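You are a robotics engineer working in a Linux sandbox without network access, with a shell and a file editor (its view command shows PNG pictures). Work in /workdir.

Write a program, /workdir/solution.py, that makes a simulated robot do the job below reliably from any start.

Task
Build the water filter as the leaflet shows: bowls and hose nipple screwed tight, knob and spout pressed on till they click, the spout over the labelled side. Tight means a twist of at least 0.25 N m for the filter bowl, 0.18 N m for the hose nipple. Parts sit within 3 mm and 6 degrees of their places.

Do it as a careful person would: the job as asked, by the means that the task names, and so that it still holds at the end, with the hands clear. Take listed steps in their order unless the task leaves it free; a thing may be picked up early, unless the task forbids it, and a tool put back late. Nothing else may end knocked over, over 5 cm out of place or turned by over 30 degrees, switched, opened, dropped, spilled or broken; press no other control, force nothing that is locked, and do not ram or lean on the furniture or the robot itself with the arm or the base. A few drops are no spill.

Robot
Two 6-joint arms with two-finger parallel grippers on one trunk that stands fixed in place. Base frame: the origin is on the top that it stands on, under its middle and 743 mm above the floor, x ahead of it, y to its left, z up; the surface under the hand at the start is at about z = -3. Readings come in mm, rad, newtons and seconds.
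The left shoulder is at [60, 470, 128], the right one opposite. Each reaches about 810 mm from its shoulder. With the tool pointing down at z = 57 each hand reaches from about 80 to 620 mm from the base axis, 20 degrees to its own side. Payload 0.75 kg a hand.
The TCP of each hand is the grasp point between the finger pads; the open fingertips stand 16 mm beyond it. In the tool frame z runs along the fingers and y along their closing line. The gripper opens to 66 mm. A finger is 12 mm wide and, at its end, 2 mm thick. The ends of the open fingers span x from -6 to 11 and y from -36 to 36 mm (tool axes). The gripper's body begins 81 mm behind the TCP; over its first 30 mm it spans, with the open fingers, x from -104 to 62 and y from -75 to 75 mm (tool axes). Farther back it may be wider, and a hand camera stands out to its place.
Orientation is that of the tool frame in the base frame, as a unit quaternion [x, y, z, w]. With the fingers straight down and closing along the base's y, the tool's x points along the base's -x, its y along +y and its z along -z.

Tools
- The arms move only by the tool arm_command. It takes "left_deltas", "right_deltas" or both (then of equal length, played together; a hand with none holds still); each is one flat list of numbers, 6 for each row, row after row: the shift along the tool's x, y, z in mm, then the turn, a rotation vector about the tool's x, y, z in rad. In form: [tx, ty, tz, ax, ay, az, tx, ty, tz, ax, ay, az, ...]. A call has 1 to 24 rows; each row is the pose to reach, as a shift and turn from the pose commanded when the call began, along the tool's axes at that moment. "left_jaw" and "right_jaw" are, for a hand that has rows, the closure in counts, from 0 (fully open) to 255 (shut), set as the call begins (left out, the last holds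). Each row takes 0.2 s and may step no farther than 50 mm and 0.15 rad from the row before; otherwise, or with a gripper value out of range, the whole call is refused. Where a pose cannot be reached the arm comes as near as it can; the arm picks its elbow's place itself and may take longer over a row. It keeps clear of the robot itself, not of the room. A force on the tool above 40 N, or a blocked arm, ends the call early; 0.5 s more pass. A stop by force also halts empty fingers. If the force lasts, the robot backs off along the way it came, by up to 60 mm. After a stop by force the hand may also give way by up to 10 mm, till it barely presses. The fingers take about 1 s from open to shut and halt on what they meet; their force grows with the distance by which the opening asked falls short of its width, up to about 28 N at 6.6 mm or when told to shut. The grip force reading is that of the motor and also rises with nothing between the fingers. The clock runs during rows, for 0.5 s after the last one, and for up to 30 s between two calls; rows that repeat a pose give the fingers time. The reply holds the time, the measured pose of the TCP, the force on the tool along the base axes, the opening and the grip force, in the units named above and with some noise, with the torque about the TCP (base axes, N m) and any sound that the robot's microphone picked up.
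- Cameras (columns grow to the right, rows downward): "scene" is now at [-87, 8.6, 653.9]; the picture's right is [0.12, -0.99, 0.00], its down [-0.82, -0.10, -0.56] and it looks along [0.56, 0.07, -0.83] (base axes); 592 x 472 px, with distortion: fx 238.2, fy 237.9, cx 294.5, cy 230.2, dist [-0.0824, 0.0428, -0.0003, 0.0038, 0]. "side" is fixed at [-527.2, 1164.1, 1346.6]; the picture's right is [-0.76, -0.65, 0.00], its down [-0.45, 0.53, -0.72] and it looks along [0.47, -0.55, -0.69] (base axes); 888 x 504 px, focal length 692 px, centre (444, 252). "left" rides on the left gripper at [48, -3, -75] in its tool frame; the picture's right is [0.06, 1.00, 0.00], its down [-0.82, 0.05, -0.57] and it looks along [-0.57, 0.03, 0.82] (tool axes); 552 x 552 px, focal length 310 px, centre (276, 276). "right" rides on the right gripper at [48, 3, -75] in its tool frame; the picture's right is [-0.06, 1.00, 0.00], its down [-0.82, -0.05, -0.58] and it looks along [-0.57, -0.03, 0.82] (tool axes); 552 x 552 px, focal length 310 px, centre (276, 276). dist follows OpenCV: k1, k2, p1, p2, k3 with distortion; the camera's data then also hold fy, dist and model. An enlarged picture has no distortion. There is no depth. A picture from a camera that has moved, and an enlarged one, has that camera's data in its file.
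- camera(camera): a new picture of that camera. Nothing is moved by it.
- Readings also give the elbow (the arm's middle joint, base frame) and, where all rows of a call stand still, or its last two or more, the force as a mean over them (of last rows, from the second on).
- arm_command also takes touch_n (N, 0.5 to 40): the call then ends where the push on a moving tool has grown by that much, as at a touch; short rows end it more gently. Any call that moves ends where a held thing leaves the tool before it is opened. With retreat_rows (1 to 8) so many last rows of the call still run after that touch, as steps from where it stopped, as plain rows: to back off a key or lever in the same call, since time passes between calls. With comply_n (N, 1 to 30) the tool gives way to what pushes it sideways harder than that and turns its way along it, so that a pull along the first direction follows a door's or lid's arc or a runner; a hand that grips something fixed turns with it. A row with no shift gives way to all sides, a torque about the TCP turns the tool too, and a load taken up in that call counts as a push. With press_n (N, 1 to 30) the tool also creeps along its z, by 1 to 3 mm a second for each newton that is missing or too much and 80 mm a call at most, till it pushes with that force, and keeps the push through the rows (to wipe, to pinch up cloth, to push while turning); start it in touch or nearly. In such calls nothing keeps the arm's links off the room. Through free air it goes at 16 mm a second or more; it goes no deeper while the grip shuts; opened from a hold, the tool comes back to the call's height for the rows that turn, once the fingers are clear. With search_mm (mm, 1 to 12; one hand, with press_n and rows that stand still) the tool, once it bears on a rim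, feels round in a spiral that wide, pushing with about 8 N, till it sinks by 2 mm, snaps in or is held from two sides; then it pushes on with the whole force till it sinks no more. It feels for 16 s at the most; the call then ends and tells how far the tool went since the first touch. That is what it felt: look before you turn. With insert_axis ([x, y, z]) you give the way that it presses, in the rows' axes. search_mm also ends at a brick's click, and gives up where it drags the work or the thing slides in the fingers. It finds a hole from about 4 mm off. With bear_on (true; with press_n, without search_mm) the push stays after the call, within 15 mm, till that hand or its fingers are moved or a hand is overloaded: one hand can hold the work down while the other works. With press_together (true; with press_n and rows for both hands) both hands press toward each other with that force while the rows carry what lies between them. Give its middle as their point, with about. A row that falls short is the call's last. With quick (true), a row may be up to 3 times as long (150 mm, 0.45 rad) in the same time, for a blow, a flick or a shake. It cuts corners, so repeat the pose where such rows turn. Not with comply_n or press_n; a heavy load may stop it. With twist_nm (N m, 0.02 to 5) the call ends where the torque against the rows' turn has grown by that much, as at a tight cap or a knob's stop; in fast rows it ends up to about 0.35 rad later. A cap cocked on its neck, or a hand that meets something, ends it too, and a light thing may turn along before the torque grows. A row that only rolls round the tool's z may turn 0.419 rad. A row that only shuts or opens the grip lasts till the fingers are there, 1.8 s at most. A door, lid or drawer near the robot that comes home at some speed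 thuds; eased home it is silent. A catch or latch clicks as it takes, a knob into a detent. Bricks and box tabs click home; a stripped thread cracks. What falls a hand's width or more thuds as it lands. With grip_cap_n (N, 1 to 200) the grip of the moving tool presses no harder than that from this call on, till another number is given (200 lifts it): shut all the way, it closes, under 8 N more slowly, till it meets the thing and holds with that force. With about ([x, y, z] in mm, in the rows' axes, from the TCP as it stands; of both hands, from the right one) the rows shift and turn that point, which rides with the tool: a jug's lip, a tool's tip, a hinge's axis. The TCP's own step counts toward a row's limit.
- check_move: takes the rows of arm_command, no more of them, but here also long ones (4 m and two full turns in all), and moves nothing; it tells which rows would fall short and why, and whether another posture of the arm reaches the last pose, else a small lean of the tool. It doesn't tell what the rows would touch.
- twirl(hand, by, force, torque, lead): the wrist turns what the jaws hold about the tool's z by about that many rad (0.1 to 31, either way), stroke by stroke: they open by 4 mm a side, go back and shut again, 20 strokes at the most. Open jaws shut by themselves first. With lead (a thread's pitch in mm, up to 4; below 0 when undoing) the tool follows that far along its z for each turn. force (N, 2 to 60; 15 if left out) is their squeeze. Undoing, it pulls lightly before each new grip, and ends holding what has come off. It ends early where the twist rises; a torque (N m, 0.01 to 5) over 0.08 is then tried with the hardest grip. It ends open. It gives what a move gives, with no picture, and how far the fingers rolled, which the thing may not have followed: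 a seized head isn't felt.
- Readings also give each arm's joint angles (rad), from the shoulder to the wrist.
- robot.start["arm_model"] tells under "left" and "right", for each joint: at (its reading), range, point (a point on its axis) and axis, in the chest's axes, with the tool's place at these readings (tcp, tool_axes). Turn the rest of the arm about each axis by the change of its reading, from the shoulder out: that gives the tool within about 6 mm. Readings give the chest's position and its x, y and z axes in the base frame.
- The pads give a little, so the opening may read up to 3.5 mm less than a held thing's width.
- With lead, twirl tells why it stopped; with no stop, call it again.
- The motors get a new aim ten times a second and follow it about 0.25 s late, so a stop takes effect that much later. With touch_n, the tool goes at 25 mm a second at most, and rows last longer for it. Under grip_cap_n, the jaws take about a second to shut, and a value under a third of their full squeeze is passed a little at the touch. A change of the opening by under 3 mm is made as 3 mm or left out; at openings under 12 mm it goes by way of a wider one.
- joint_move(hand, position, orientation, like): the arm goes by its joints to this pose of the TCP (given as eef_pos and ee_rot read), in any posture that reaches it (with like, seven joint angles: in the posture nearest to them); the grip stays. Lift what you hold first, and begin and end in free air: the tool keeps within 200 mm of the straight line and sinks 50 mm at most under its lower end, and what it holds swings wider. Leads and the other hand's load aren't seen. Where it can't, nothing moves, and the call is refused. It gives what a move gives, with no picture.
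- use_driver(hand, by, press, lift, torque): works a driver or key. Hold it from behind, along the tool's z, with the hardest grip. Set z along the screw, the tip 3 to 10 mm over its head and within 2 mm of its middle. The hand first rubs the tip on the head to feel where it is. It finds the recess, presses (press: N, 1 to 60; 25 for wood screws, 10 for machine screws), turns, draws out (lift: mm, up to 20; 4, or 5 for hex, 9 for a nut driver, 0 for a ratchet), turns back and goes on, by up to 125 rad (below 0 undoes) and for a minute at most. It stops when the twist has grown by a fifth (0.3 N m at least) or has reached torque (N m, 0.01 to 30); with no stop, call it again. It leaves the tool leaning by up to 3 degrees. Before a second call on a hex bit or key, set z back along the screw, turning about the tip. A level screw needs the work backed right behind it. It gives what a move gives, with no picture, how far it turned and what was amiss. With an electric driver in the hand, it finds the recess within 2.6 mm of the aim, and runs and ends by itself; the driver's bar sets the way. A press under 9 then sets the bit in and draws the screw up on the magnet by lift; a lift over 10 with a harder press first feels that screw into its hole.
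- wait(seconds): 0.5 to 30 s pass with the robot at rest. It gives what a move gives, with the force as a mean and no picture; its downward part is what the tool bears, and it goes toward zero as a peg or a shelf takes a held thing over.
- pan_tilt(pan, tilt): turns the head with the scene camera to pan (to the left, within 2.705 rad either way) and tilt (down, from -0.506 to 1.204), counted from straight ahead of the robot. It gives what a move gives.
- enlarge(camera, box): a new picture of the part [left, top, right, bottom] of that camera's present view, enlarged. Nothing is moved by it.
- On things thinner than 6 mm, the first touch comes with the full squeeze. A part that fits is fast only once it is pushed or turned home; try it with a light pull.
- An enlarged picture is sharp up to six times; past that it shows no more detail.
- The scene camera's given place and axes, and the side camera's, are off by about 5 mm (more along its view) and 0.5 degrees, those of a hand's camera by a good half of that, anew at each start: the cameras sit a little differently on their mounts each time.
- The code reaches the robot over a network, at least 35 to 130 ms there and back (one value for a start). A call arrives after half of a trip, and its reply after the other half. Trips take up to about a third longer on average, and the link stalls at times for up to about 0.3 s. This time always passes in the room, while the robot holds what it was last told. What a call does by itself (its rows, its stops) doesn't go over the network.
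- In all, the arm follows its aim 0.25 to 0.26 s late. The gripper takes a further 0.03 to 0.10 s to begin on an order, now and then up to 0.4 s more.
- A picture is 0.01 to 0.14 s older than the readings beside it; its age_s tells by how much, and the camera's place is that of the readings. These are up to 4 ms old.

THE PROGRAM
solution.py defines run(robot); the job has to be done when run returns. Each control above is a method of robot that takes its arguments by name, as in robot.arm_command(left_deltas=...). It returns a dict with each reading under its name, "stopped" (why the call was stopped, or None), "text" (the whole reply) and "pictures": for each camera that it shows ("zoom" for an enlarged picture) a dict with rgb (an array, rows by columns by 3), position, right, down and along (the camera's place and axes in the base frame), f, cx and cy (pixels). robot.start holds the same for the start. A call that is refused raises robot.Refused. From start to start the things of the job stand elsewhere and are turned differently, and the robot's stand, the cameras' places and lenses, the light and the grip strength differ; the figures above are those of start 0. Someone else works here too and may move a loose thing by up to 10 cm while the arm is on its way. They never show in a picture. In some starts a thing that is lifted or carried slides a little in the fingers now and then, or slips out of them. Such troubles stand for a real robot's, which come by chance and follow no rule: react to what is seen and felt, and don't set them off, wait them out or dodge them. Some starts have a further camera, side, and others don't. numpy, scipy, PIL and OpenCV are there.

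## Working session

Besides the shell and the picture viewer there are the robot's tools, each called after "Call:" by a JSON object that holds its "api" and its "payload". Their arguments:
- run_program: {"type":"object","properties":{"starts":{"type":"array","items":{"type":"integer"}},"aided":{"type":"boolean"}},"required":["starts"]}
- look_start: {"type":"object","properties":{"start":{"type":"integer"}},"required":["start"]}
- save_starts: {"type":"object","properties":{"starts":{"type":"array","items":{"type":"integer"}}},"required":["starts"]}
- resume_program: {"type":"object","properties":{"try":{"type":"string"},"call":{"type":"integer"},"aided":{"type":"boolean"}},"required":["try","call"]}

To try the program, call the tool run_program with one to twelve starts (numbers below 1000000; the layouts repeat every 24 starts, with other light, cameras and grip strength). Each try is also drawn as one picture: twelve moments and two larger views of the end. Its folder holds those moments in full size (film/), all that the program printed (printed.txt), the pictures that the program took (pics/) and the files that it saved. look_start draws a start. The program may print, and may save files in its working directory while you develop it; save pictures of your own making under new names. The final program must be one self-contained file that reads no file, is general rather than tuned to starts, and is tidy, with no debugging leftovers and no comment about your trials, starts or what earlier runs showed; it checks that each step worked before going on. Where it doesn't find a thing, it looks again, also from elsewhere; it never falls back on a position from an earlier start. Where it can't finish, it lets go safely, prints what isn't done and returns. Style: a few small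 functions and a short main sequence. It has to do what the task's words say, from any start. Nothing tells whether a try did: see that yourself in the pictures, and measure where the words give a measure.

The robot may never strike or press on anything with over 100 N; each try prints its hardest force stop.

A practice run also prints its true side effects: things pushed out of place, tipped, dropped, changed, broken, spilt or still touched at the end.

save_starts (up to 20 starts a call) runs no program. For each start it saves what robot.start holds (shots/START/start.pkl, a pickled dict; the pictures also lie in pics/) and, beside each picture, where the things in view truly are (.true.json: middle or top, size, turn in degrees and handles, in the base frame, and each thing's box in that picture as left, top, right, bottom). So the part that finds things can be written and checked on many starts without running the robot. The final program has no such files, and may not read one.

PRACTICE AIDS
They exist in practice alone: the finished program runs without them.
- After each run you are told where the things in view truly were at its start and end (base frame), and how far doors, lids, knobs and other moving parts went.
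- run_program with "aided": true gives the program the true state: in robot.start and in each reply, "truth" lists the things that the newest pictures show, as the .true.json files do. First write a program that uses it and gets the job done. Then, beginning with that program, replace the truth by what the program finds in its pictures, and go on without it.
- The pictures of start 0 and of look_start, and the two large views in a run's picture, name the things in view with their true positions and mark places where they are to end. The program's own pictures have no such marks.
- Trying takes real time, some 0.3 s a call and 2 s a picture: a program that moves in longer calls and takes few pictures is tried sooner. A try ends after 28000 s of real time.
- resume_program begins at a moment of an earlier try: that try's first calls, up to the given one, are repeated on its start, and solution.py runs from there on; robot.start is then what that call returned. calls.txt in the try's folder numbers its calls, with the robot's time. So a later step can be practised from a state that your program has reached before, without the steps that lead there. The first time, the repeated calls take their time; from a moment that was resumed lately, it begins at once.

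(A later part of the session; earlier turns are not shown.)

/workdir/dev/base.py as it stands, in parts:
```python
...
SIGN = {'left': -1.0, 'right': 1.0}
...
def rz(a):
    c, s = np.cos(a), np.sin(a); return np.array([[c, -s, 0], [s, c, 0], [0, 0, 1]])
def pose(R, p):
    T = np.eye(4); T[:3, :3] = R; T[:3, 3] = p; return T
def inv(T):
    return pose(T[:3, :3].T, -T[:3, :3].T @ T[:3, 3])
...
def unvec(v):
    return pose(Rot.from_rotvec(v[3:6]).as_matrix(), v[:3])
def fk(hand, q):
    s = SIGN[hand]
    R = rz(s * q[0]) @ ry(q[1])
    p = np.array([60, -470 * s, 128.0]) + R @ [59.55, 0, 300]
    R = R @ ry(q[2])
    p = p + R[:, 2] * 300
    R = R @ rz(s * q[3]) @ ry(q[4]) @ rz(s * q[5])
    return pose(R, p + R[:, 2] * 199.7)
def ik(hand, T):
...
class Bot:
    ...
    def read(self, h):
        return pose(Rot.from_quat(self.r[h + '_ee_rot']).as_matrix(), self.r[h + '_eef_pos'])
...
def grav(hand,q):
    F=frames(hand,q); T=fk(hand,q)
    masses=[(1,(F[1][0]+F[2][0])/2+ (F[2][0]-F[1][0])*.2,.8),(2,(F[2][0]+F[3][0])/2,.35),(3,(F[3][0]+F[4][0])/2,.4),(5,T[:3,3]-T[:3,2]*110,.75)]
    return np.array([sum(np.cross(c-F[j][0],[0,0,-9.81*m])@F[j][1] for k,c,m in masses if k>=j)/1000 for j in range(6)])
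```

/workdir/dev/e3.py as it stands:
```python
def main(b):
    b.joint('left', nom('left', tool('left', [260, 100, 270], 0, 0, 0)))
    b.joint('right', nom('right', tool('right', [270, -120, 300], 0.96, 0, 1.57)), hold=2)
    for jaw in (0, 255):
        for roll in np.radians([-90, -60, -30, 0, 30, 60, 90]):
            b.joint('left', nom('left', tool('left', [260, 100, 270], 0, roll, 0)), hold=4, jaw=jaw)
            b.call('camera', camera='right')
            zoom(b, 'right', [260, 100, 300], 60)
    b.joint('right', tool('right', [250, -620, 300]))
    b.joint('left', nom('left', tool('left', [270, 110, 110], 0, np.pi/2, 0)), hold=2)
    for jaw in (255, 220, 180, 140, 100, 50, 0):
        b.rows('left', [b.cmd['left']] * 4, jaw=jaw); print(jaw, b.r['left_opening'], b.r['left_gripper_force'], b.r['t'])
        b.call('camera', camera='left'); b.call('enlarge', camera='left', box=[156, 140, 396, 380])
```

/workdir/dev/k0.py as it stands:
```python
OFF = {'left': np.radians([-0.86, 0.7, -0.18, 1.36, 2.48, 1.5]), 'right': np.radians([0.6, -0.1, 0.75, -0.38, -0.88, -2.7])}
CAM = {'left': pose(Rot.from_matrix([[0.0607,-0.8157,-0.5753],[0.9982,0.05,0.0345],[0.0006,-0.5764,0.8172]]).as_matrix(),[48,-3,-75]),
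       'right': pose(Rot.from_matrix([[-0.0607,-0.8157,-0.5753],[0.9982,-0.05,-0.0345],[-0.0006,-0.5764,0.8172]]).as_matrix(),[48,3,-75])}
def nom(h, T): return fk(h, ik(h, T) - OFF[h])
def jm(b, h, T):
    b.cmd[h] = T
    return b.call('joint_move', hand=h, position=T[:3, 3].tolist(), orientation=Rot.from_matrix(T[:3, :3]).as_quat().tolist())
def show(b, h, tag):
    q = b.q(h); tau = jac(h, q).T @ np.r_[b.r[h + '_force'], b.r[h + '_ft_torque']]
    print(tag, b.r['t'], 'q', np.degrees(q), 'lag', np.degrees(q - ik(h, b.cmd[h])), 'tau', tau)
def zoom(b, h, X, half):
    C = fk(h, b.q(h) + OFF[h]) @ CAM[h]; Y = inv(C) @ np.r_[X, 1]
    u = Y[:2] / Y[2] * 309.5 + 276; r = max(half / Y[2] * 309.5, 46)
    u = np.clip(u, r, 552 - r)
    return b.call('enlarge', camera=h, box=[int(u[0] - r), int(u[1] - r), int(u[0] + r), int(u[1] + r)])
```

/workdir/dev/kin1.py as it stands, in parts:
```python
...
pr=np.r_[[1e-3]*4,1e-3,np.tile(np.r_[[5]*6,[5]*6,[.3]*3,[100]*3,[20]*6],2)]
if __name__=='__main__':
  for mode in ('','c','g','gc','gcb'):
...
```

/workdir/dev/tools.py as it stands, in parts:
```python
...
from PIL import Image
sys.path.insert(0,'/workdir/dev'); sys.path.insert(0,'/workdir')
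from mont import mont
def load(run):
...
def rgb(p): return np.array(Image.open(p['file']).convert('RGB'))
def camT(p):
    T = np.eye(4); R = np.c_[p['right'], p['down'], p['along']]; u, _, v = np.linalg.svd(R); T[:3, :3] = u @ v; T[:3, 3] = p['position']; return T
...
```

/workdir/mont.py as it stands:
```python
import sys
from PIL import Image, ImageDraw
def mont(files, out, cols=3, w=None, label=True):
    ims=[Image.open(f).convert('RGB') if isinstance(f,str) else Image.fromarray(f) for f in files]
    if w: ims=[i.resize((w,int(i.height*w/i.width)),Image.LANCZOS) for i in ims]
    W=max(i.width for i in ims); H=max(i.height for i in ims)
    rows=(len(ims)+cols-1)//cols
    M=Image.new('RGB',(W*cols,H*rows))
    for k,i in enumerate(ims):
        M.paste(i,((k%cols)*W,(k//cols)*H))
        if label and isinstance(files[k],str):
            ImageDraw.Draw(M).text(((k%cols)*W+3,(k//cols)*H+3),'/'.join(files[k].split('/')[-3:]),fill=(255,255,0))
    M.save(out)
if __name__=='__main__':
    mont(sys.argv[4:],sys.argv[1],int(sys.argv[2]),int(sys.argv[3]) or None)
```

View /workdir/tmp/a.png

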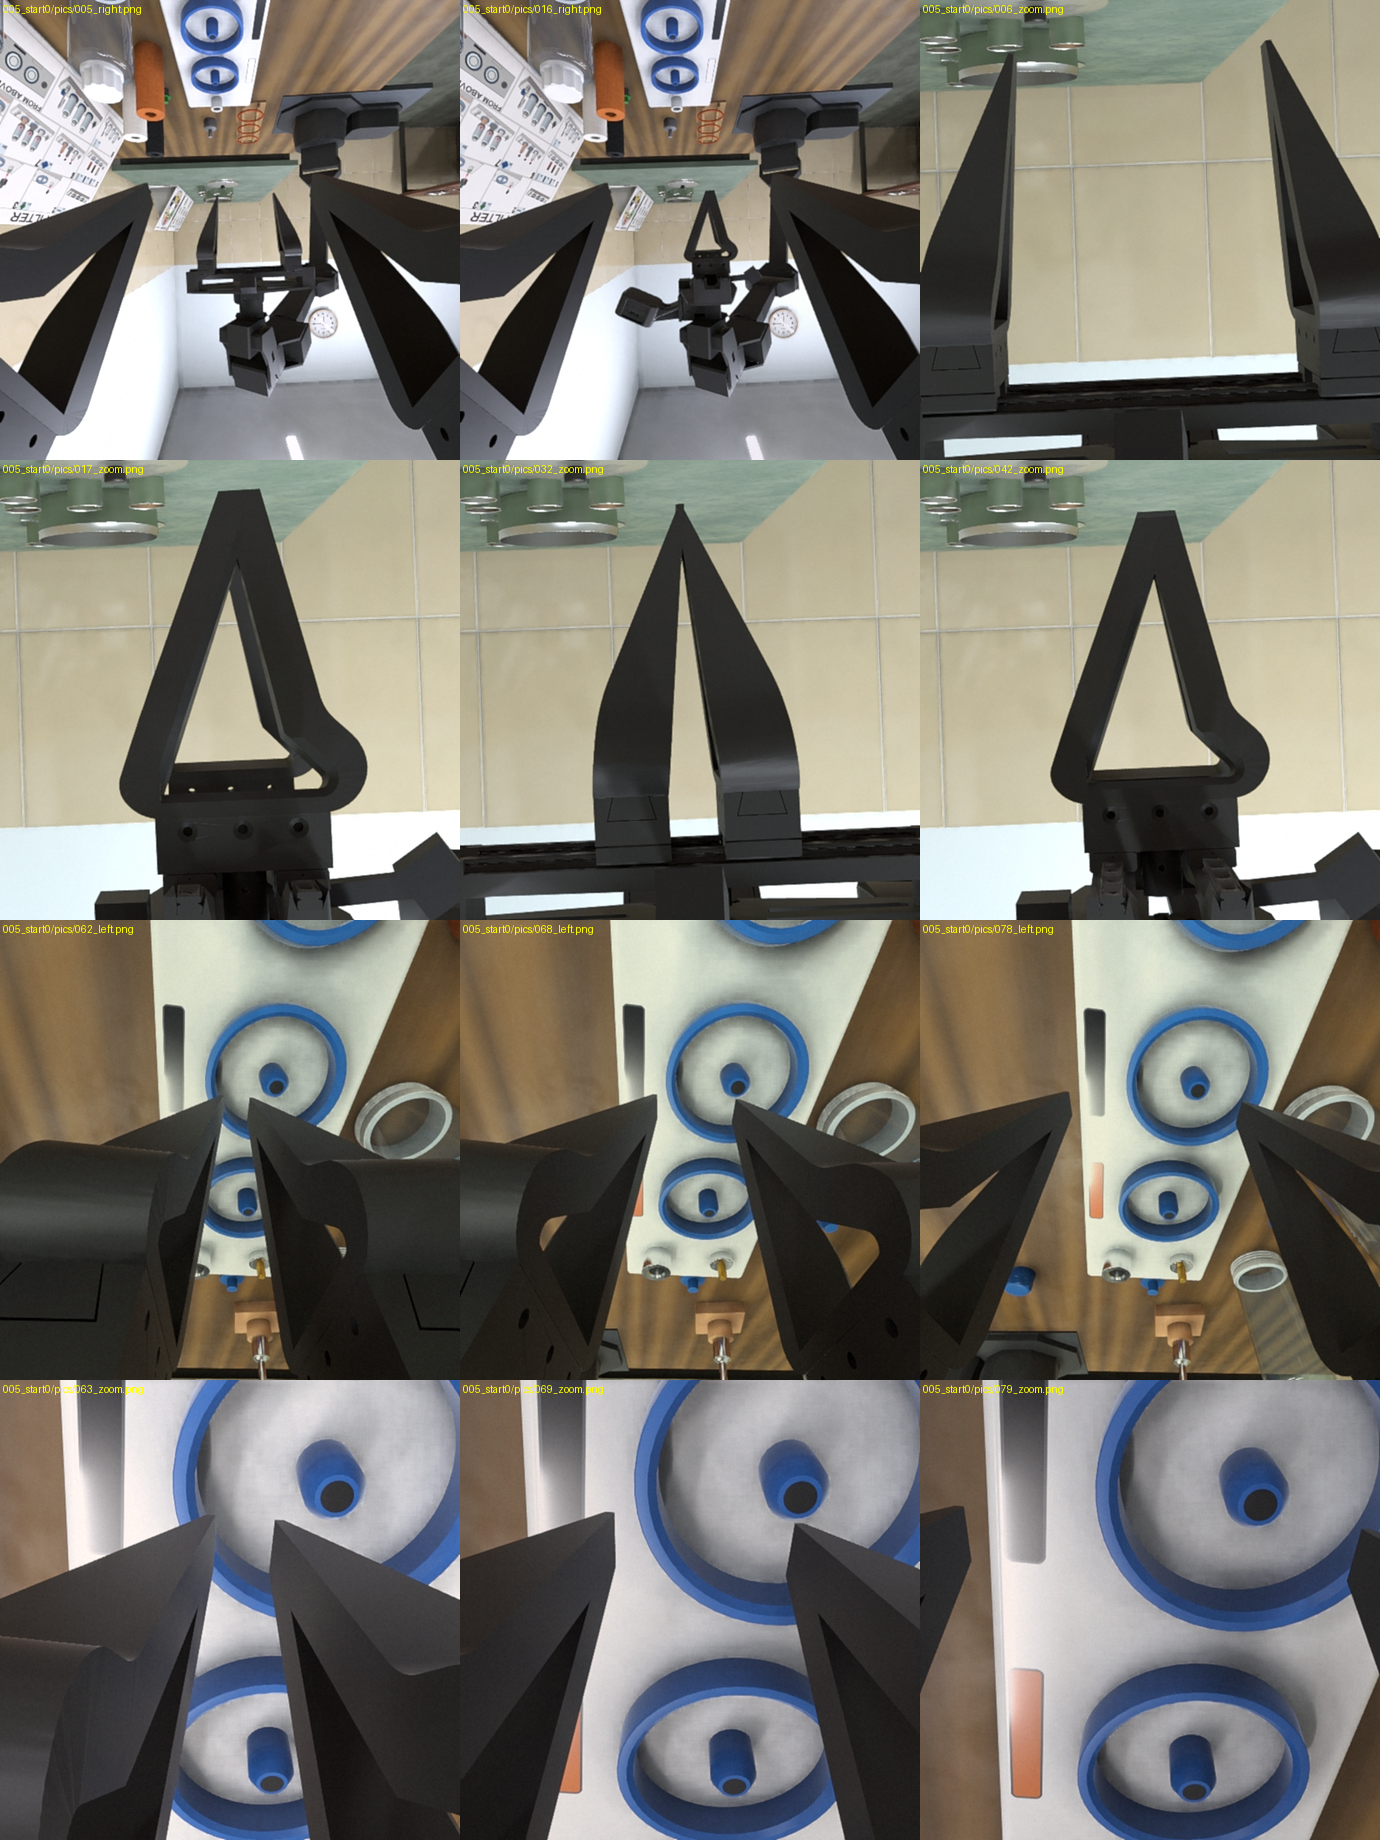

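```bash
cd /workdir; cat > dev/ba3.py <<'EOF'
"""joint bundle on start 0: geometry + kinematics"""
import sys; sys.path.insert(0,'/workdir/dev')
from tools import *
from base import *
exec(open('/workdir/dev/k0.py').read())
def sample(img, uv):
    return cv2.remap(img, uv[..., 0].astype(np.float32), uv[..., 1].astype(np.float32), cv2.INTER_LINEAR, borderMode=cv2.BORDER_REPLICATE)
def proj(p, T, X):
    Y = (X - T[:3, 3]) @ T[:3, :3]
    return Y[:, :2] / np.maximum(Y[:, 2:], 1) * p['f'] + [p['cx'] - .5, p['cy'] - .5]
G0 = dict(Ro=39.3, Ri=34.8, H=14.4, Hi=13, rs=7.1, hs=15, rt=4.5, ht=21, x0=-69, x1=56.6, y0=-227.7, y1=216.3, ze=-.5, lx0=-64.5, lx1=-53.2, ly=31.3, zl=.3,
          inx=0, iny=185, inr=11, inh=20, inri=7.5, inhi=18.5, oux=-37, ouy=-188, our=15, ouh=19, ouri=9, stx=27, sty=-188, str=12.5, sth=8, stpr=4, stph=26,
          hx=294, hy=104, hz=31.5, hyaw=-3.4, pitch=101.,
          f_zt=16, f_xa=4, f_xb=-5, f_sa=.3, f_sb=.3, f_in=.09, f_yo=1.5, f_so=.35, f_y0=0.)
for h in SIGN:
    for i in range(6): G0[f'{h}_o{i}'] = np.degrees(OFF[h][i]); G0[f'{h}_c{i}'] = 0.
    for i in range(1,5): G0[f'{h}_g{i}'] = 0.; 
    for i in range(6): G0[f'{h}_b{i}'] = 0.; 
for i in range(6): G0[f'scene_c{i}'] = 0.
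D = np.array([1, 1, 1, np.pi / 180, np.pi / 180, np.pi / 180])
th = np.arange(72) * 2 * np.pi / 72
C = np.c_[np.cos(th), np.sin(th), 0 * th]
def headT(G): return pose(rz(np.radians(G['hyaw'])), [G['hx'], G['hy'], G['hz']])
def mount(G, h): return CAM[h] @ unvec(np.array([G[f'{h}_c{i}'] for i in range(6)]) * D)
def cam(G, p):
    h = p['cam']
    if h == 'scene': return camT(p) @ unvec(np.array([G[f'scene_c{i}'] for i in range(6)]) * D)
    if 'q' not in p:
        p['q'] = ik(h, camT(p) @ inv(CAM[h])); p['g'] = grav(h, p['q'])
        p['lag']=np.degrees(p['q']-ik(h,p['cmd'][h]))-np.array([0,.17,.18,0,0,0])*p['g']
    dq = np.array([G[f'{h}_o{i}'] + G.get(f'{h}_g{i}', 0) * p['g'][i] + G[f'{h}_b{i}']*np.tanh(p['lag'][i]/.2) for i in range(6)])
    return fk(h, p['q'] + np.radians(dq)) @ mount(G, h)
def head_model(G):
    P = []; N = []; K = []; ch = []
    def circ(c, r, z, out, kind, chan, st=1):
        P.append((C * r + [c[0], c[1], z])[::st]); N.append(out * C[::st]); K.extend([kind] * len(C[::st])); ch.extend([chan] * len(C[::st]))
    for y in (G['pitch'], 0, -G['pitch']):
        circ((0, y), G['Ro'], G['H'], 1, 0, 0); circ((0, y), G['Ro'], 0, 1, 1, 0)
        circ((0, y), G['Ri'], G['Hi'], -1, 5, 0); circ((0, y), G['Ri'], 0, -1, 6, 0)
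        circ((0, y), G['rs'], 0, 1, 2, 0, 3); 
    def seg(a, b, n, out, kind, chan):
        t = (np.arange(n) + .5)[:, None] / n
        P.append(np.array(a) * (1 - t) + np.array(b) * t); N.append(np.tile(out, (n, 1))); K.extend([kind] * n); ch.extend([chan] * n)
    x0, x1, y0, y1, z = G['x0'], G['x1'], G['y0'], G['y1'], G['ze']
    seg((x0, y0 + 8, z), (x0, y1 - 8, z), 50, (-1, 0, 0), 0, 1); seg((x1, y0 + 8, z), (x1, y1 - 8, z), 50, (1, 0, 0), 0, 1)
    seg((x0 + 8, y0, z), (x1 - 8, y0, z), 16, (0, -1, 0), 0, 1); seg((x0 + 8, y1, z), (x1 - 8, y1, z), 16, (0, 1, 0), 0, 1)
    for y in (0, -G['pitch']):
        a, b, l, z = G['lx0'], G['lx1'], G['ly'], G['zl']
        seg((a, y - l + 4, z), (a, y + l - 4, z), 12, (-1, 0, 0), 4, 2); seg((b, y - l + 4, z), (b, y + l - 4, z), 12, (1, 0, 0), 4, 2)
        seg((a + 3, y - l, z), (b - 3, y - l, z), 3, (0, -1, 0), 4, 2); seg((a + 3, y + l, z), (b - 3, y + l, z), 3, (0, 1, 0), 4, 2)
    H = headT(G)
    return np.vstack(P) @ H[:3, :3].T + H[:3, 3], np.vstack(N) @ H[:3, :3].T, np.array(K), np.array(ch)
def chans(p):
    if 'ch' not in p:
        im = rgb(p).astype(np.float32); r, g, b = im[..., 0], im[..., 1], im[..., 2]
        p['ch'] = [cv2.GaussianBlur(x, (0, 0), .7).astype(np.float16) for x in ((b - r) * 1.0, b * .7, -b * .7)]
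        p['dark'] = cv2.dilate((im.max(2) < 50).astype(np.uint8), np.ones((7, 7)))
    return [c.astype(np.float32) for c in p['ch']]
def visible(p, T, M):
    P, N, K, ch = M; v = T[:3, 3] - P; v /= np.linalg.norm(v, axis=1)[:, None]
    face = (N * v).sum(1)
    ok = np.select([K == 0, K == 5, K == 1, K == 6, K == 2], [face < -0.03, (face < -0.03) & (face > -.6) & (v[:, 2] > .6), face > .05, (face > .05) & (v[:, 2] > .6), (face > .1) & (v[:, 2] > .7)], True)
    uv = proj(p, T, P); tang = np.cross([0, 0, 1], N); d = proj(p, T, P + tang * .1) - uv
    n = np.c_[d[:, 1], -d[:, 0]]; n /= np.linalg.norm(n, axis=1)[:, None] + 1e-9
    n *= np.sign(((proj(p, T, P + N * .1) - uv) * n).sum(1))[:, None]
    h, w = chans(p)[0].shape
    ok &= (uv[:, 0] > 6) & (uv[:, 1] > 6) & (uv[:, 0] < w - 6) & (uv[:, 1] < h - 6) & (v[:, 2] > 0.3) & (((P - T[:3, 3]) @ T[:3, 2]) > 20)
    return np.where(ok)[0], uv[ok], n[ok], ch[ok]
def edges(p, T, M, L):
    idx, uv, n, ch = visible(p, T, M); s = np.arange(-L - 1.5, L + 1.6, .5)
    if len(idx) < 3: return idx[:0], uv[:0], n[:0]
    pts = uv[:, None] + n[:, None] * s[None, :, None]
    prof = np.choose(ch[:, None], [sample(c, pts) for c in chans(p)])
    d = prof[:, :-4] - prof[:, 4:]; k = np.argmax(d[:, 1:-1], 1) + 1; i = np.arange(len(k))
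    a, b, c = d[i, k - 1], d[i, k], d[i, k + 1]
    off = s[k + 2] + .5 * np.clip(.5 * (a - c) / np.minimum(a - 2 * b + c, -1e-6), -1, 1)
    e = uv + n * off[:, None]
    ok = (b > 15) & ((sample(p['dark'], e[:, None])[:, 0] < .1) | (ch == 2)) & (b >= a) & (b >= c)
    return idx[ok], e[ok], n[ok]
def solve(G, V, Ds, keys, prior, L, noise, its=3):
    M = head_model(G); E = [edges(p, cam(G, p) @ unvec(d * D), M, L * min(3, (p['f'] / 309.5) ** .7) if p['cam'] != 'scene' else L) for p, d in zip(V, Ds)]
    for it in range(its):
        Gs = [G] + [dict(G, **{k: G[k] + .01}) for k in keys]; Ms = [head_model(g)[0] for g in Gs]; ng = len(keys)
        A = np.zeros((ng + 6 * len(V),) * 2); bb = np.zeros(len(A)); R = []
        for j, k in enumerate(keys):
            s = prior(k); A[j, j] += 1 / s ** 2; bb[j] -= (G[k] - G0[k]) / s ** 2
        for i, (p, d, e) in enumerate(zip(V, Ds, E)):
            f = lambda T, M: ((proj(p, T, M[e[0]]) - e[1]) * e[2]).sum(1)
            T0 = cam(G, p); U = unvec(d * D); r = f(T0 @ U, Ms[0])
            J = np.array([(f((cam(g, p) if k.startswith(p['cam']) else T0) @ U, M) - r) / .01 for k, g, M in zip(keys, Gs[1:], Ms[1:])] + [(f(T0 @ unvec((d + np.eye(6)[k] * .01) * D), Ms[0]) - r) / .01 for k in range(6)]).T
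            z = 1 if p['cam'] == 'scene' else (p['f'] / 309.5) ** .5
            w = 1 / (1 + (r / z / max(.3, L / 6)) ** 2) / (.7 * z) ** 2; ix = np.r_[:ng, ng + 6 * i:ng + 6 * i + 6]
            A[np.ix_(ix, ix)] += J.T @ (J * w[:, None]); bb[ix] -= J.T @ (r * w); R.append(r / z)
            ix = ix[-6:]; nz = noise * (1 if p['cam'] != 'scene' else .01); A[ix, ix] += 1 / nz ** 2; bb[ix] -= d / nz ** 2
        x = np.linalg.solve(A, bb); G = dict(G, **{k: G[k] + x[j] for j, k in enumerate(keys)}); Ds = Ds + x[ng:].reshape(-1, 6)
    return G, Ds, R
def prior(k):
    if '_c' in k: return 2 if int(k[-1]) < 3 else .2
    if '_o' in k: return 3
    if '_g' in k: return .5
    if '_b' in k: return .2
    return 10
def views():
    V = []
    for run in (3, 4, 5):
        for p in load(run)[1]:
            if p['cam'] == 'side' or p['kind'] == 'scene' or (p['cam'] == 'scene' and run != 3): continue
            if run == 5 and (p['cam'] == 'right' and p['n'] > 6 or p['cam'] == 'left' and p['state']['left_opening'] < 60): continue
            if len(visible(p, cam(G0, p), head_model(G0))[0]) > 60: V.append(p)
            else: p.pop('ch'); p.pop('dark')
    return V
if __name__ == '__main__':
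    V = views(); print(len(V)); Ds = np.zeros((len(V), 6)); G = dict(G0)
    kin = [k for k in G if '_o' in k or '_c' in k] + ['hx', 'hy', 'hz', 'hyaw']
    geo = 'Ro Ri H Hi rs x0 x1 y0 y1 ze lx0 lx1 ly zl pitch'.split()
    nz = np.array([1, 1, 1, .3, .3, .3])
    for L, keys, s in ((8, kin, 1), (6, kin, 1), (5, kin + geo, 1), (3, kin + geo, .5), (2, kin + geo, .3), (2, kin + geo, .3)):
        G, Ds, R = solve(G, V, Ds, keys, prior, L, nz * s, 2)
        print(L, np.median(abs(np.concatenate(R))), 'noise', np.sqrt((Ds ** 2).mean(0)))
    print({k: round(float(G[k]), 2) for k in kin + geo})
    pickle.dump((G, Ds), open('/workdir/tmp/ba3.pkl', 'wb'))
    for extra in (['_g'], ['_g', '_b']):
        ks = [k for k in G if any(e in k for e in extra)]
        G2, Ds2, R = solve(G, V, Ds, kin + geo + ks, prior, 2, nz * .3, 3)
        print(extra, np.median(abs(np.concatenate(R))), 'noise', np.sqrt((Ds2 ** 2).mean(0))); print({k: round(float(G2[k]), 2) for k in kin + geo+ks})
    pickle.dump((G2, Ds2), open('/workdir/tmp/ba3b.pkl', 'wb'))
EOF
cd dev; time python3 ba3.py
```

```text
52
8 0.5082356379196309 noise [0.68 0.62 0.87 0.15 0.12 0.12]
6 0.41478066722642726 noise [0.66 0.64 0.83 0.15 0.13 0.11]
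5 0.23211141433864677 noise [0.33 0.41 0.59 0.1  0.08 0.07]
3 0.18374490465739118 noise [0.14 0.21 0.32 0.07 0.05 0.04]
2 0.1749402352886597 noise [0.09 0.13 0.14 0.05 0.04 0.03]
2 0.17048964970868966 noise [0.09 0.12 0.12 0.05 0.04 0.03]
{'left_o0': -0.89, 'left_c0': -1.22, 'left_o1': 0.24, 'left_c1': -0.07, 'left_o2': 0.2, 'left_c2': -0.59, 'left_o3': 1.27, 'left_c3': 0.07, 'left_o4': 2.2, 'left_c4': 0.07, 'left_o5': 1.48, 'left_c5': 0.06, 'right_o0': 0.7, 'right_c0': 1.23, 'right_o1': -0.01, 'right_c1': -0.61, 'right_o2': 0.49, 'right_c2': -4.98, 'right_o3': -0.61, 'right_c3': -0.32, 'right_o4': -0.82, 'right_c4': -0.2, 'right_o5': -2.74, 'right_c5': -0.15, 'scene_c0': 4.4, 'scene_c1': 4.49, 'scene_c2': 1.69, 'scene_c3': 0.17, 'scene_c4': -0.29, 'scene_c5': -0.41, 'hx': 294.33, 'hy': 104.79, 'hz': 34.13, 'hyaw': -3.29, 'Ro': 38.98, 'Ri': 33.97, 'H': 13.75, 'Hi': 11.48, 'rs': 7.36, 'x0': -68.84, 'x1': 57.65, 'y0': -228.38, 'y1': 217.26, 'ze': -2.27, 'lx0': -64.08, 'lx1': -52.75, 'ly': 31.14, 'zl': -0.73, 'pitch': 101.0}
['_g'] 0.17019738190819866 noise [0.08 0.1  0.12 0.04 0.03 0.03]
{'left_o0': -0.83, 'left_c0': -1.28, 'left_o1': -0.16, 'left_c1': -0.39, 'left_o2': 0.38, 'left_c2': -0.11, 'left_o3': 1.24, 'left_c3': 0.1, 'left_o4': 2.22, 'left_c4': 0.07, 'left_o5': 1.58, 'left_c5': 0.06, 'right_o0': 0.79, 'right_c0': 1.35, 'right_o1': -0.16, 'right_c1': -0.74, 'right_o2': 0.7, 'right_c2': -4.67, 'right_o3': -0.62, 'right_c3': -0.28, 'right_o4': -0.84, 'right_c4': -0.21, 'right_o5': -2.71, 'right_c5': -0.16, 'scene_c0': 4.12, 'scene_c1': 5.06, 'scene_c2': 1.05, 'scene_c3': 0.18, 'scene_c4': -0.31, 'scene_c5': -0.44, 'hx': 293.65, 'hy': 105.22, 'hz': 34.17, 'hyaw': -3.25, 'Ro': 38.99, 'Ri': 33.98, 'H': 13.74, 'Hi': 11.47, 'rs': 7.37, 'x0': -68.85, 'x1': 57.68, 'y0': -228.43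, 'y1': 217.32, 'ze': -2.27, 'lx0': -64.08, 'lx1': -52.76, 'ly': 31.15, 'zl': -0.76, 'pitch': 101.03, 'left_g1': 0.04, 'left_g2': -0.01, 'left_g3': 0.21, 'left_g4': 0.24, 'right_g1': 0.02, 'right_g2': -0.06, 'right_g3': 0.09, 'right_g4': 0.19}
['_g', '_b'] 0.17009773703478204 noise [0.08 0.1  0.12 0.04 0.03 0.03]
{'left_o0': -0.83, 'left_c0': -1.29, 'left_o1': -0.16, 'left_c1': -0.41, 'left_o2': 0.33, 'left_c2': -0.07, 'left_o3': 1.24, 'left_c3': 0.1, 'left_o4': 2.22, 'left_c4': 0.06, 'left_o5': 1.58, 'left_c5': 0.06, 'right_o0': 0.78, 'right_c0': 1.37, 'right_o1': -0.14, 'right_c1': -0.75, 'right_o2': 0.71, 'right_c2': -4.66, 'right_o3': -0.64, 'right_c3': -0.29, 'right_o4': -0.83, 'right_c4': -0.21, 'right_o5': -2.72, 'right_c5': -0.16, 'scene_c0': 4.11, 'scene_c1': 5.01, 'scene_c2': 1.08, 'scene_c3': 0.18, 'scene_c4': -0.31, 'scene_c5': -0.44, 'hx': 293.69, 'hy': 105.23, 'hz': 34.17, 'hyaw': -3.25, 'Ro': 38.99, 'Ri': 33.98, 'H': 13.74, 'Hi': 11.47, 'rs': 7.37, 'x0': -68.85, 'x1': 57.68, 'y0': -228.44, 'y1': 217.31, 'ze': -2.27, 'lx0': -64.08, 'lx1': -52.76, 'ly': 31.15, 'zl': -0.76, 'pitch': 101.03, 'left_g1': 0.04, 'left_g2': -0.0, 'left_g3': 0.21, 'left_g4': 0.24, 'left_b0': -0.0, 'left_b1': -0.0, 'left_b2': 0.0, 'left_b3': 0.0, 'left_b4': 0.03, 'left_b5': -0.0, 'right_g1': 0.01, 'right_g2': -0.06, 'right_g3': 0.12, 'right_g4': 0.14, 'right_b0': -0.0, 'right_b1': -0.02, 'right_b2': -0.02, 'right_b3': -0.02, 'right_b4': 0.01, 'right_b5': -0.0}
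real	0m6.550s
user	0m9.274s
sys	0m0.239s
```

```bash
cd /workdir
cat > dev/ba4.py <<'EOF'
"""profile fits on start 0"""
from ba3 import *
G, Ds = pickle.load(open('/workdir/tmp/ba3.pkl', 'rb'))
ALL = [p for run in (3, 4) for p in load(run)[1] if p['cam'] != 'side' and p['kind'] != 'scene' and not (p['cam'] == 'scene' and run != 3)]
for p in ALL: p['T'] = cam(G, p)
H = headT(G)
def outline(prof, eye, creases, n=48):
    prof = np.array(prof, float); d = np.roll(prof, -1, 0) - prof; L = np.linalg.norm(d, axis=1); nr = np.c_[d[:, 1], -d[:, 0]] / L[:, None]
    a = np.arange(n) * 2 * np.pi / n; c = np.c_[np.cos(a), np.sin(a), 0 * a]; Z = np.array([0, 0, 1.]); out = []
    for i, (r, z) in enumerate(prof):
        na, nb = nr[i - 1], nr[i]
        if r > 0 and na[0] * nb[1] - na[1] * nb[0] > 0:
            P = c * r + Z * z; v = eye - P; v /= np.linalg.norm(v, axis=1)[:, None]
            A, B = c * na[0] + Z * na[1], c * nb[0] + Z * nb[1]; fa, fb = (A * v).sum(1), (B * v).sum(1)
            ok = (fa * fb < 0) | ((i in creases) & (fa > 0) & (fb > 0))
            N = np.cross(np.cross(Z, c), v); N *= np.sign((N * (A + B)).sum(1))[:, None]
            for k in np.where(ok)[0]: out.append((i, 0, a[k], *N[k], *(A + B)[k]))
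        if nb[0] > .3 and L[i] > 3:
            x = (nb[0] * r - nb[1] * (eye[2] - z)) / (nb[0] * np.hypot(*eye[:2]))
            if abs(x) < 1:
                for s in (-1, 1):
                    an = np.arctan2(eye[1], eye[0]) + s * np.arccos(x); N = [nb[0] * np.cos(an), nb[0] * np.sin(an), nb[1]]
                    for t in np.linspace(0, 1, int(L[i] / 2) + 2)[1:-1]: out.append((i, t, an, *N, *N))
    o = np.array(out); P = pts(prof, o)
    mask = np.zeros((800, 200), np.uint8); cv2.fillPoly(mask, [np.round(prof * 4 + [0, 40]).astype(np.int32)], 1)
    v = eye - P; v /= np.linalg.norm(v, axis=1)[:, None]
    Q = (P + .45 * o[:, 6:] / np.linalg.norm(o[:, 6:], axis=1)[:, None])[:, None] + v[:, None] * np.arange(2, 150, 1.)[None, :, None]
    hit = mask[np.clip(np.round(Q[..., 2] * 4 + 40), 0, 799).astype(int), np.clip(np.round(np.hypot(Q[..., 0], Q[..., 1]) * 4), 0, 199).astype(int)].any(1)
    return o[~hit]
def pts(prof, o):
    prof = np.array(prof, float); i = o[:, 0].astype(int); rz_ = prof[i] * (1 - o[:, 1:2]) + np.roll(prof, -1, 0)[i] * o[:, 1:2]
    return np.c_[rz_[:, 0] * np.cos(o[:, 2]), rz_[:, 0] * np.sin(o[:, 2]), rz_[:, 1]]
def uedges(p, P, N, Lmm):
    im = cv2.GaussianBlur(rgb(p).astype(np.float32), (0, 0), .8); T = p['T']; uv = proj(p, T, P); n = (N @ T[:3, :3])[:, :2]; n /= np.linalg.norm(n, axis=1)[:, None]
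    k = p['f'] / np.median((P - T[:3, 3]) @ T[:3, 2]); L = max(1.5, Lmm * k); s = np.arange(-L - 1.5, L + 1.6, .5)
    pr = sample(im, uv[:, None] + n[:, None] * s[None, :, None]); d = np.linalg.norm(pr[:, :-4] - pr[:, 4:], axis=2)
    j = np.argmax(d[:, 1:-1] * (1 - .5 * (s[3:-3] / L) ** 2), 1) + 1; i = np.arange(len(j)); a, b, c = d[i, j - 1], d[i, j], d[i, j + 1]
    e = uv + n * (s[j + 2] + .5 * np.clip(.5 * (a - c) / np.minimum(a - 2 * b + c, -1e-6), -1, 1))[:, None]
    ok = (b > 7) & (b >= a) & (b >= c) & (uv > 5).all(1) & (uv[:, 0] < im.shape[1] - 5) & (uv[:, 1] < im.shape[0] - 5)
    return ok, e, n, k
def fitprof(name, fn, g, places, creases=(), fixed=(), minpx=1.2, pz=.3):
    keys = [k for k in g if k not in fixed]; places = np.array(places, float); pl0 = places.copy(); g0 = dict(g)
    for Lmm in (2.5, 1.5, 1, .7):
        E = []
        for j, c in enumerate(places):
            for p in ALL:
                Y = inv(p['T']) @ np.r_[c + [0, 0, np.array(fn(**g))[:, 1].mean()], 1]
                if Y[2] < 30 or p['f'] / Y[2] < minpx: continue
                u = Y[:2] / Y[2] * p['f'] + [p['cx'], p['cy']]
                if (u < 0).any() or (u > 560).any(): continue
                o = outline(fn(**g), p['T'][:3, 3] - c, creases); ok, e, n, k = uedges(p, pts(fn(**g), o) + c, o[:, 3:6], Lmm)
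                if ok.mean() > .4: E.append((j, p, o[ok], e[ok], n[ok], k))
        from scipy.optimize import least_squares
        def f(x):
            pr = fn(**dict(g, **dict(zip(keys, x)))); pl = x[len(keys):].reshape(-1, 3)
            return np.concatenate([((proj(p, p['T'], pts(pr, o) + pl[j]) - e) * n).sum(1) / k ** .5 for j, p, o, e, n, k in E] + [((pl - pl0) * [.05, .05, pz]).ravel(), (x[:len(keys)] - [g0[k] for k in keys]) * .1])
        r = least_squares(f, np.r_[[g[k] for k in keys], places.ravel()], loss='cauchy', f_scale=.3 * Lmm, max_nfev=30)
        g = dict(g, **dict(zip(keys, r.x))); places = r.x[len(keys):].reshape(-1, 3)
    print(name, len(E), 'res %.2f' % np.median(abs(r.fun)), {k: round(float(v), 2) for k, v in g.items()}, '\n   ', places.round(1).tolist(), (inv(H) @ np.r_[places[0], 1])[:3])
    ims = []
    for j, p, o, e, n, k in sorted(E, key=lambda e: -e[5])[:2]:
        im = rgb(p); uv = proj(p, p['T'], pts(fn(**g), outline(fn(**g), p['T'][:3, 3] - places[j], creases)) + places[j])
        for u in uv: cv2.circle(im, tuple(np.round(u * 16).astype(int)), 20, (255, 255, 0), -1, cv2.LINE_AA, 4)
        lo, hi = uv.min(0), uv.max(0); m = (lo + hi) / 2; h = (hi - lo).max() * .6
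        ims.append(cv2.warpAffine(im, np.array([[150 / h, 0, 150 - m[0] * 150 / h], [0, 150 / h, 150 - m[1] * 150 / h]]), (300, 300), flags=cv2.INTER_AREA))
    return ims
hp = lambda x, y: (H @ [x, y, 0, 1])[:3]
if __name__ == '__main__':
    I = []
    I += fitprof('cart', lambda ri, r, h: [(ri, 0), (r, 0), (r, h), (ri, h)], dict(ri=9, r=22.5, h=106.4), [(412, 197, -3), (477, 290, -3), (475, 401, -3)], (2, 3))
    I += fitprof('plug', lambda a, z1, r, z2, b, h: [(0, 0), (a - 1, 0), (a, 2), (a, z1), (r, z1), (r, z2), (b, z2), (b, h), (0, h)], dict(a=8, z1=11, r=16, z2=14.5, b=6.5, h=27), [(95, -93, -3), (423, -52, -3), (290, -177, -3)], pz=3)
    I += fitprof('sieve', lambda a, z1, r, z2, b, h: [(0, 0), (a, 0), (a, z1), (r, z1), (r, z2), (b, z2), (b, h), (0, h)], dict(a=6.8, z1=14, r=10.5, z2=18, b=4.7, h=29), [(418, 310, -3)], pz=3)
    I += fitprof('nipple', lambda r, z1, r2, z2, b, c, h: [(0, 0), (r, 0), (r, z1), (r2, z2), (b, z2), (b, 33), (b + .7, 33.1), (b, 40), (b + .7, 40.1), (c, h), (0, h)], dict(r=15.5, z1=26, r2=13, z2=28, b=4.7, c=4.2, h=47), [(345, 463, -3)], pz=3)
    I += fitprof('knob', lambda r, z1, r2, h: [(0, 0), (r, 0), (r, z1), (r2, h), (0, h)], dict(r=16, z1=21.5, r2=14, h=23.4), [(119, -180, -3)], pz=3)
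    I += fitprof('collar', lambda ri, r, r2, h: [(ri, 0), (r, 0), (r2, h), (ri, h)], dict(ri=27, r=32, r2=33, h=19), [(416, 57, -3), (510, -7, -3), (425, -155, -3)], (3,), pz=3)
    I += fitprof('cap', lambda r0, r, z, h: [(0, z), (r0, z), (r, h), (0, h)], dict(r0=20.5, r=20, z=128, h=149), [(416, 57, -3), (510, -7, -3), (425, -155, -3)], pz=30)
    I += fitprof('seal', lambda R, r: [(R + r * np.cos(a), 2 + r * np.sin(a)) for a in np.arange(12) * np.pi / 6], dict(R=30.5, r=2), [(241, 495, 14), (239, 414, 14)], minpx=.8)
    I += fitprof('inlet', lambda ri, r, h, hi: [(ri, 0), (r, 0), (r, h), (ri + 1.5, h), (ri, hi)], dict(ri=7.5, r=11, h=20, hi=18.5), [hp(0, 185)], (4,), pz=30)
    I += fitprof('outlet', lambda ri, r, h, hi: [(ri, 0), (r, 0), (r, h), (ri + 2, h), (ri, hi)], dict(ri=7.5, r=15, h=19, hi=17), [hp(-37, -188)], (2, 3), pz=30)
    I += fitprof('stem', lambda r, h, a, h2, b, h3: [(0, 0), (r, 0), (r, h), (a, h), (a, h2), (b, h3), (0, h3)], dict(r=12.5, h=8, a=4.2, h2=23, b=2.8, h3=26), [hp(27, -188)], (2,), pz=30)
    I += fitprof('spigot', lambda a, h2, b, h3: [(0, 0), (a, 0), (a, h2), (b, h3), (0, h3)], dict(a=7.4, h2=15, b=4.8, h3=20), [hp(0, 101), hp(0, 0), hp(0, -101)], pz=30)
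    mont(I, '/workdir/tmp/a.png', 6)
EOF
cd dev; time python3 ba4.py
```

```text
cart 1 res 0.09 {'ri': 9.06, 'r': 23.08, 'h': 104.91} 
    [[412.0, 197.0, -3.0], [477.3, 291.1, -3.1], [475.0, 401.0, -3.0]] [112.19  98.81 -37.13]
plug 4 res 0.12 {'a': 9.38, 'z1': 11.0, 'r': 16.0, 'z2': 14.5, 'b': 6.46, 'h': 23.55} 
    [[92.5, -93.8, -3.0], [423.0, -52.0, -3.0], [287.3, -176.3, -1.5]] [-190.13 -209.89  -37.14]
sieve 0 res 0.00 {'a': 6.8, 'z1': 14.0, 'r': 10.5, 'z2': 18.0, 'b': 4.7, 'h': 29.0} 
    [[418.0, 310.0, -3.0]] [111.69 211.97 -37.13]
nipple 0 res 0.00 {'r': 15.5, 'z1': 26.0, 'r2': 13.0, 'z2': 28.0, 'b': 4.7, 'c': 4.2, 'h': 47.0} 
    [[345.0, 463.0, -3.0]] [ 30.03 360.53 -37.13]
knob 2 res 0.09 {'r': 15.53, 'z1': 20.35, 'r2': 14.72, 'h': 22.19} 
    [[116.9, -183.0, -3.0]] [-160.62 -297.53  -37.13]
collar 0 res 0.00 {'ri': 27.0, 'r': 32.0, 'r2': 33.0, 'h': 19.0} 
    [[416.0, 57.0, -3.0], [510.0, -7.0, -3.0], [425.0, -155.0, -3.0]] [124.22 -40.73 -37.13]
cap 1 res 0.09 {'r0': 20.23, 'r': 19.86, 'z': 127.31, 'h': 149.47} 
    [[415.1, 57.2, -3.0], [510.0, -7.0, -3.0], [425.0, -155.0, -3.0]] [123.34 -40.61 -37.13]
seal 0 res 0.00 {'R': 30.5, 'r': 2.0} 
    [[241.0, 495.0, 14.0], [239.0, 414.0, 14.0]] [-75.63 386.51 -20.13]
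inlet 11 res 0.18 {'ri': 7.3, 'r': 11.13, 'h': 21.22, 'hi': 20.46} 
    [[304.6, 288.6, 32.8]] [ -0.28 184.13  -1.37]
outlet 16 res 0.27 {'ri': 6.65, 'r': 13.65, 'h': 19.17, 'hi': 15.42} 
    [[246.3, -81.0, 33.5]] [ -37.32 -188.24   -0.61]
stem 7 res 0.18 {'r': 11.5, 'h': 8.15, 'a': 4.2, 'h2': 24.87, 'b': 0.52, 'h3': 28.02} 
    [[309.9, -84.8, 33.2]] [  26.44 -188.37   -0.94]
spigot 59 res 0.14 {'a': 7.56, 'h2': 14.27, 'b': 5.64, 'h3': 17.95} 
    [[300.2, 205.5, 33.5], [294.3, 104.7, 33.5], [288.4, 3.8, 33.6]] [  0.11 100.85  -0.64]
real	0m16.998s
user	0m17.577s
sys	0m1.810s
```

View /workdir/tmp/a.png

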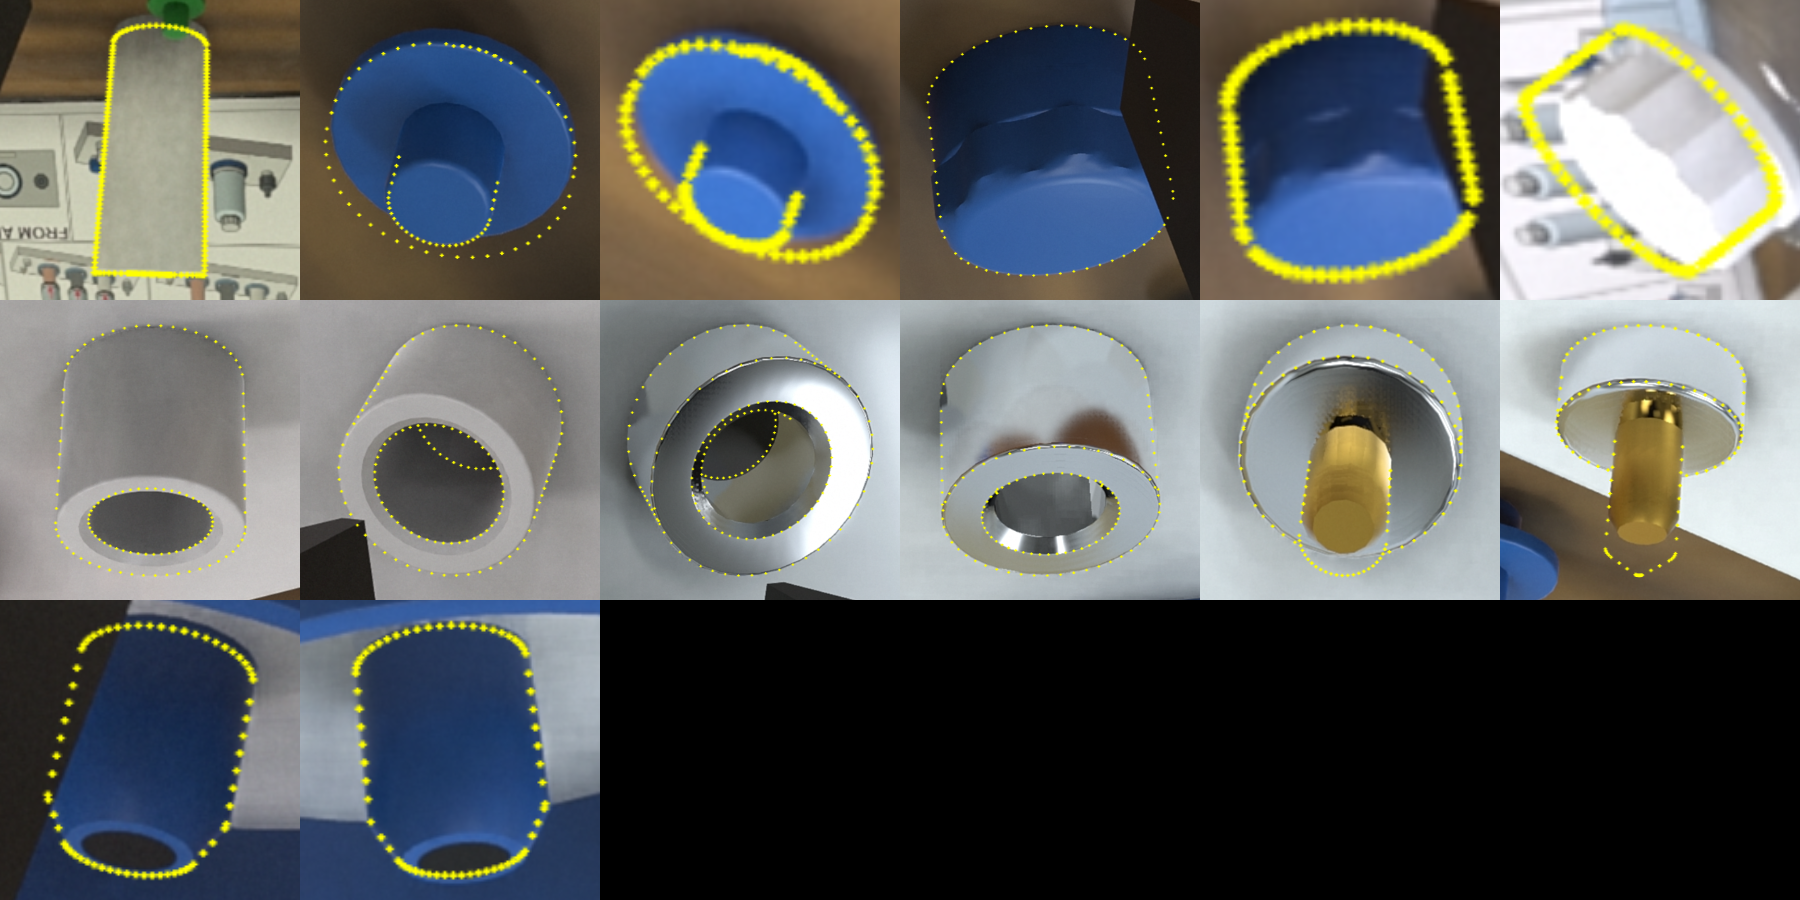

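```bash
cd /workdir/dev; python3 - <<'EOF'
s=open('ba4.py').read()
s=s.replace('''    for Lmm in (2.5, 1.5, 1, .7):''','''    if pz < 10:
        grid = np.stack(np.meshgrid(*[np.arange(-5, 5.1, .5)] * 3), -1).reshape(-1, 3)
        for j, c in enumerate(places):
            sc = np.zeros(len(grid))
            for p in ALL:
                Y = inv(p['T']) @ np.r_[c + [0, 0, np.array(fn(**g))[:, 1].mean()], 1]
                if Y[2] < 30 or p['f'] / Y[2] < minpx: continue
                u = Y[:2] / Y[2] * p['f'] + [p['cx'], p['cy']]
                if (u < 0).any() or (u > 560).any(): continue
                o = outline(fn(**g), p['T'][:3, 3] - c, creases); P = pts(fn(**g), o) + c; n = (o[:, 3:6] @ p['T'][:3, :3])[:, :2]; n /= np.linalg.norm(n, axis=1)[:, None]
                k = p['f'] / Y[2]; im = cv2.GaussianBlur(rgb(p).astype(np.float32), (0, 0), max(.8, .4 * k))
                uv = proj(p, p['T'], (P[None] + grid[:, None]).reshape(-1, 3)).reshape(len(grid), -1, 2); e = max(1, .5 * k)
                sc += np.minimum(np.linalg.norm(sample(im, uv + n * e) - sample(im, uv - n * e), axis=2), 20).mean(1)
            places[j] = c + grid[np.argmax(sc)]
        pl0 = places.copy(); pz = .1
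    for Lmm in (1.5, 1.5, 1, .7):''')
s=s.replace("pz=30)\n    I += fitprof('seal'","pz=3)\n    I += fitprof('seal'").replace("h2=23, b=2.8, h3=26","h2=19.5, b=2.8, h3=22.5").replace('minpx=1.2','minpx=1.0')
s=s.replace("mont(I,","mont(I[:16]+I[20:22],")
open('ba4.py','w').write(s)
EOF
time python3 ba4.py
```

```text
cart 16 res 0.12 {'ri': 9.21, 'r': 22.29, 'h': 106.13} 
    [[407.1, 198.8, -5.2], [471.7, 293.0, -6.1], [468.6, 404.2, -6.0]] [107.21 100.33 -39.3 ]
plug 13 res 0.12 {'a': 7.61, 'z1': 10.66, 'r': 15.92, 'z2': 13.62, 'b': 6.5, 'h': 26.57} 
    [[92.3, -93.8, -5.1], [419.3, -50.4, -5.3], [287.8, -176.1, -5.3]] [-190.26 -209.81  -39.26]
sieve 5 res 0.20 {'a': 6.47, 'z1': 14.78, 'r': 10.38, 'z2': 17.9, 'b': 4.73, 'h': 28.24} 
    [[412.4, 311.5, -6.0]] [105.98 213.19 -40.13]
nipple 3 res 0.18 {'r': 15.84, 'z1': 24.86, 'r2': 14.06, 'z2': 26.56, 'b': 5.63, 'c': 4.81, 'h': 47.28} 
    [[338.3, 465.2, -6.2]] [ 23.17 362.29 -40.3 ]
knob 6 res 0.10 {'r': 15.86, 'z1': 20.98, 'r2': 14.55, 'h': 22.61} 
    [[116.9, -180.9, -4.4]] [-160.71 -295.36  -38.51]
collar 18 res 0.17 {'ri': 27.81, 'r': 32.71, 'r2': 32.76, 'h': 18.34} 
    [[412.3, 59.1, -4.6], [507.8, -5.1, -5.6], [421.9, -153.7, -4.4]] [120.38 -38.89 -38.71]
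cap 17 res 0.19 {'r0': 21.2, 'r': 19.11, 'z': 128.78, 'h': 148.69} 
    [[412.4, 59.3, -5.6], [502.7, -9.0, -6.9], [424.3, -152.3, -7.6]] [120.52 -38.62 -39.69]
seal 1 res 0.05 {'R': 30.33, 'r': 2.15} 
    [[236.0, 498.0, 9.0], [233.7, 416.2, 9.5]] [-80.8  389.22 -25.13]
inlet 11 res 0.18 {'ri': 7.3, 'r': 11.13, 'h': 21.16, 'hi': 20.38} 
    [[304.6, 288.6, 32.8]] [ -0.29 184.12  -1.29]
outlet 19 res 0.27 {'ri': 6.66, 'r': 13.67, 'h': 19.18, 'hi': 16.09} 
    [[246.3, -81.0, 33.5]] [ -37.29 -188.24   -0.64]
stem 12 res 0.16 {'r': 11.51, 'h': 8.11, 'a': 4.22, 'h2': 18.63, 'b': 3.02, 'h3': 22.59} 
    [[310.0, -84.7, 33.1]] [  26.48 -188.32   -1.03]
spigot 77 res 0.14 {'a': 7.53, 'h2': 14.32, 'b': 4.08, 'h3': 20.5} 
    [[300.2, 205.5, 33.4], [294.3, 104.6, 33.6], [288.4, 3.8, 33.6]] [  0.09 100.89  -0.7 ]
real	0m37.892s
user	0m56.780s
sys	0m1.012s
```

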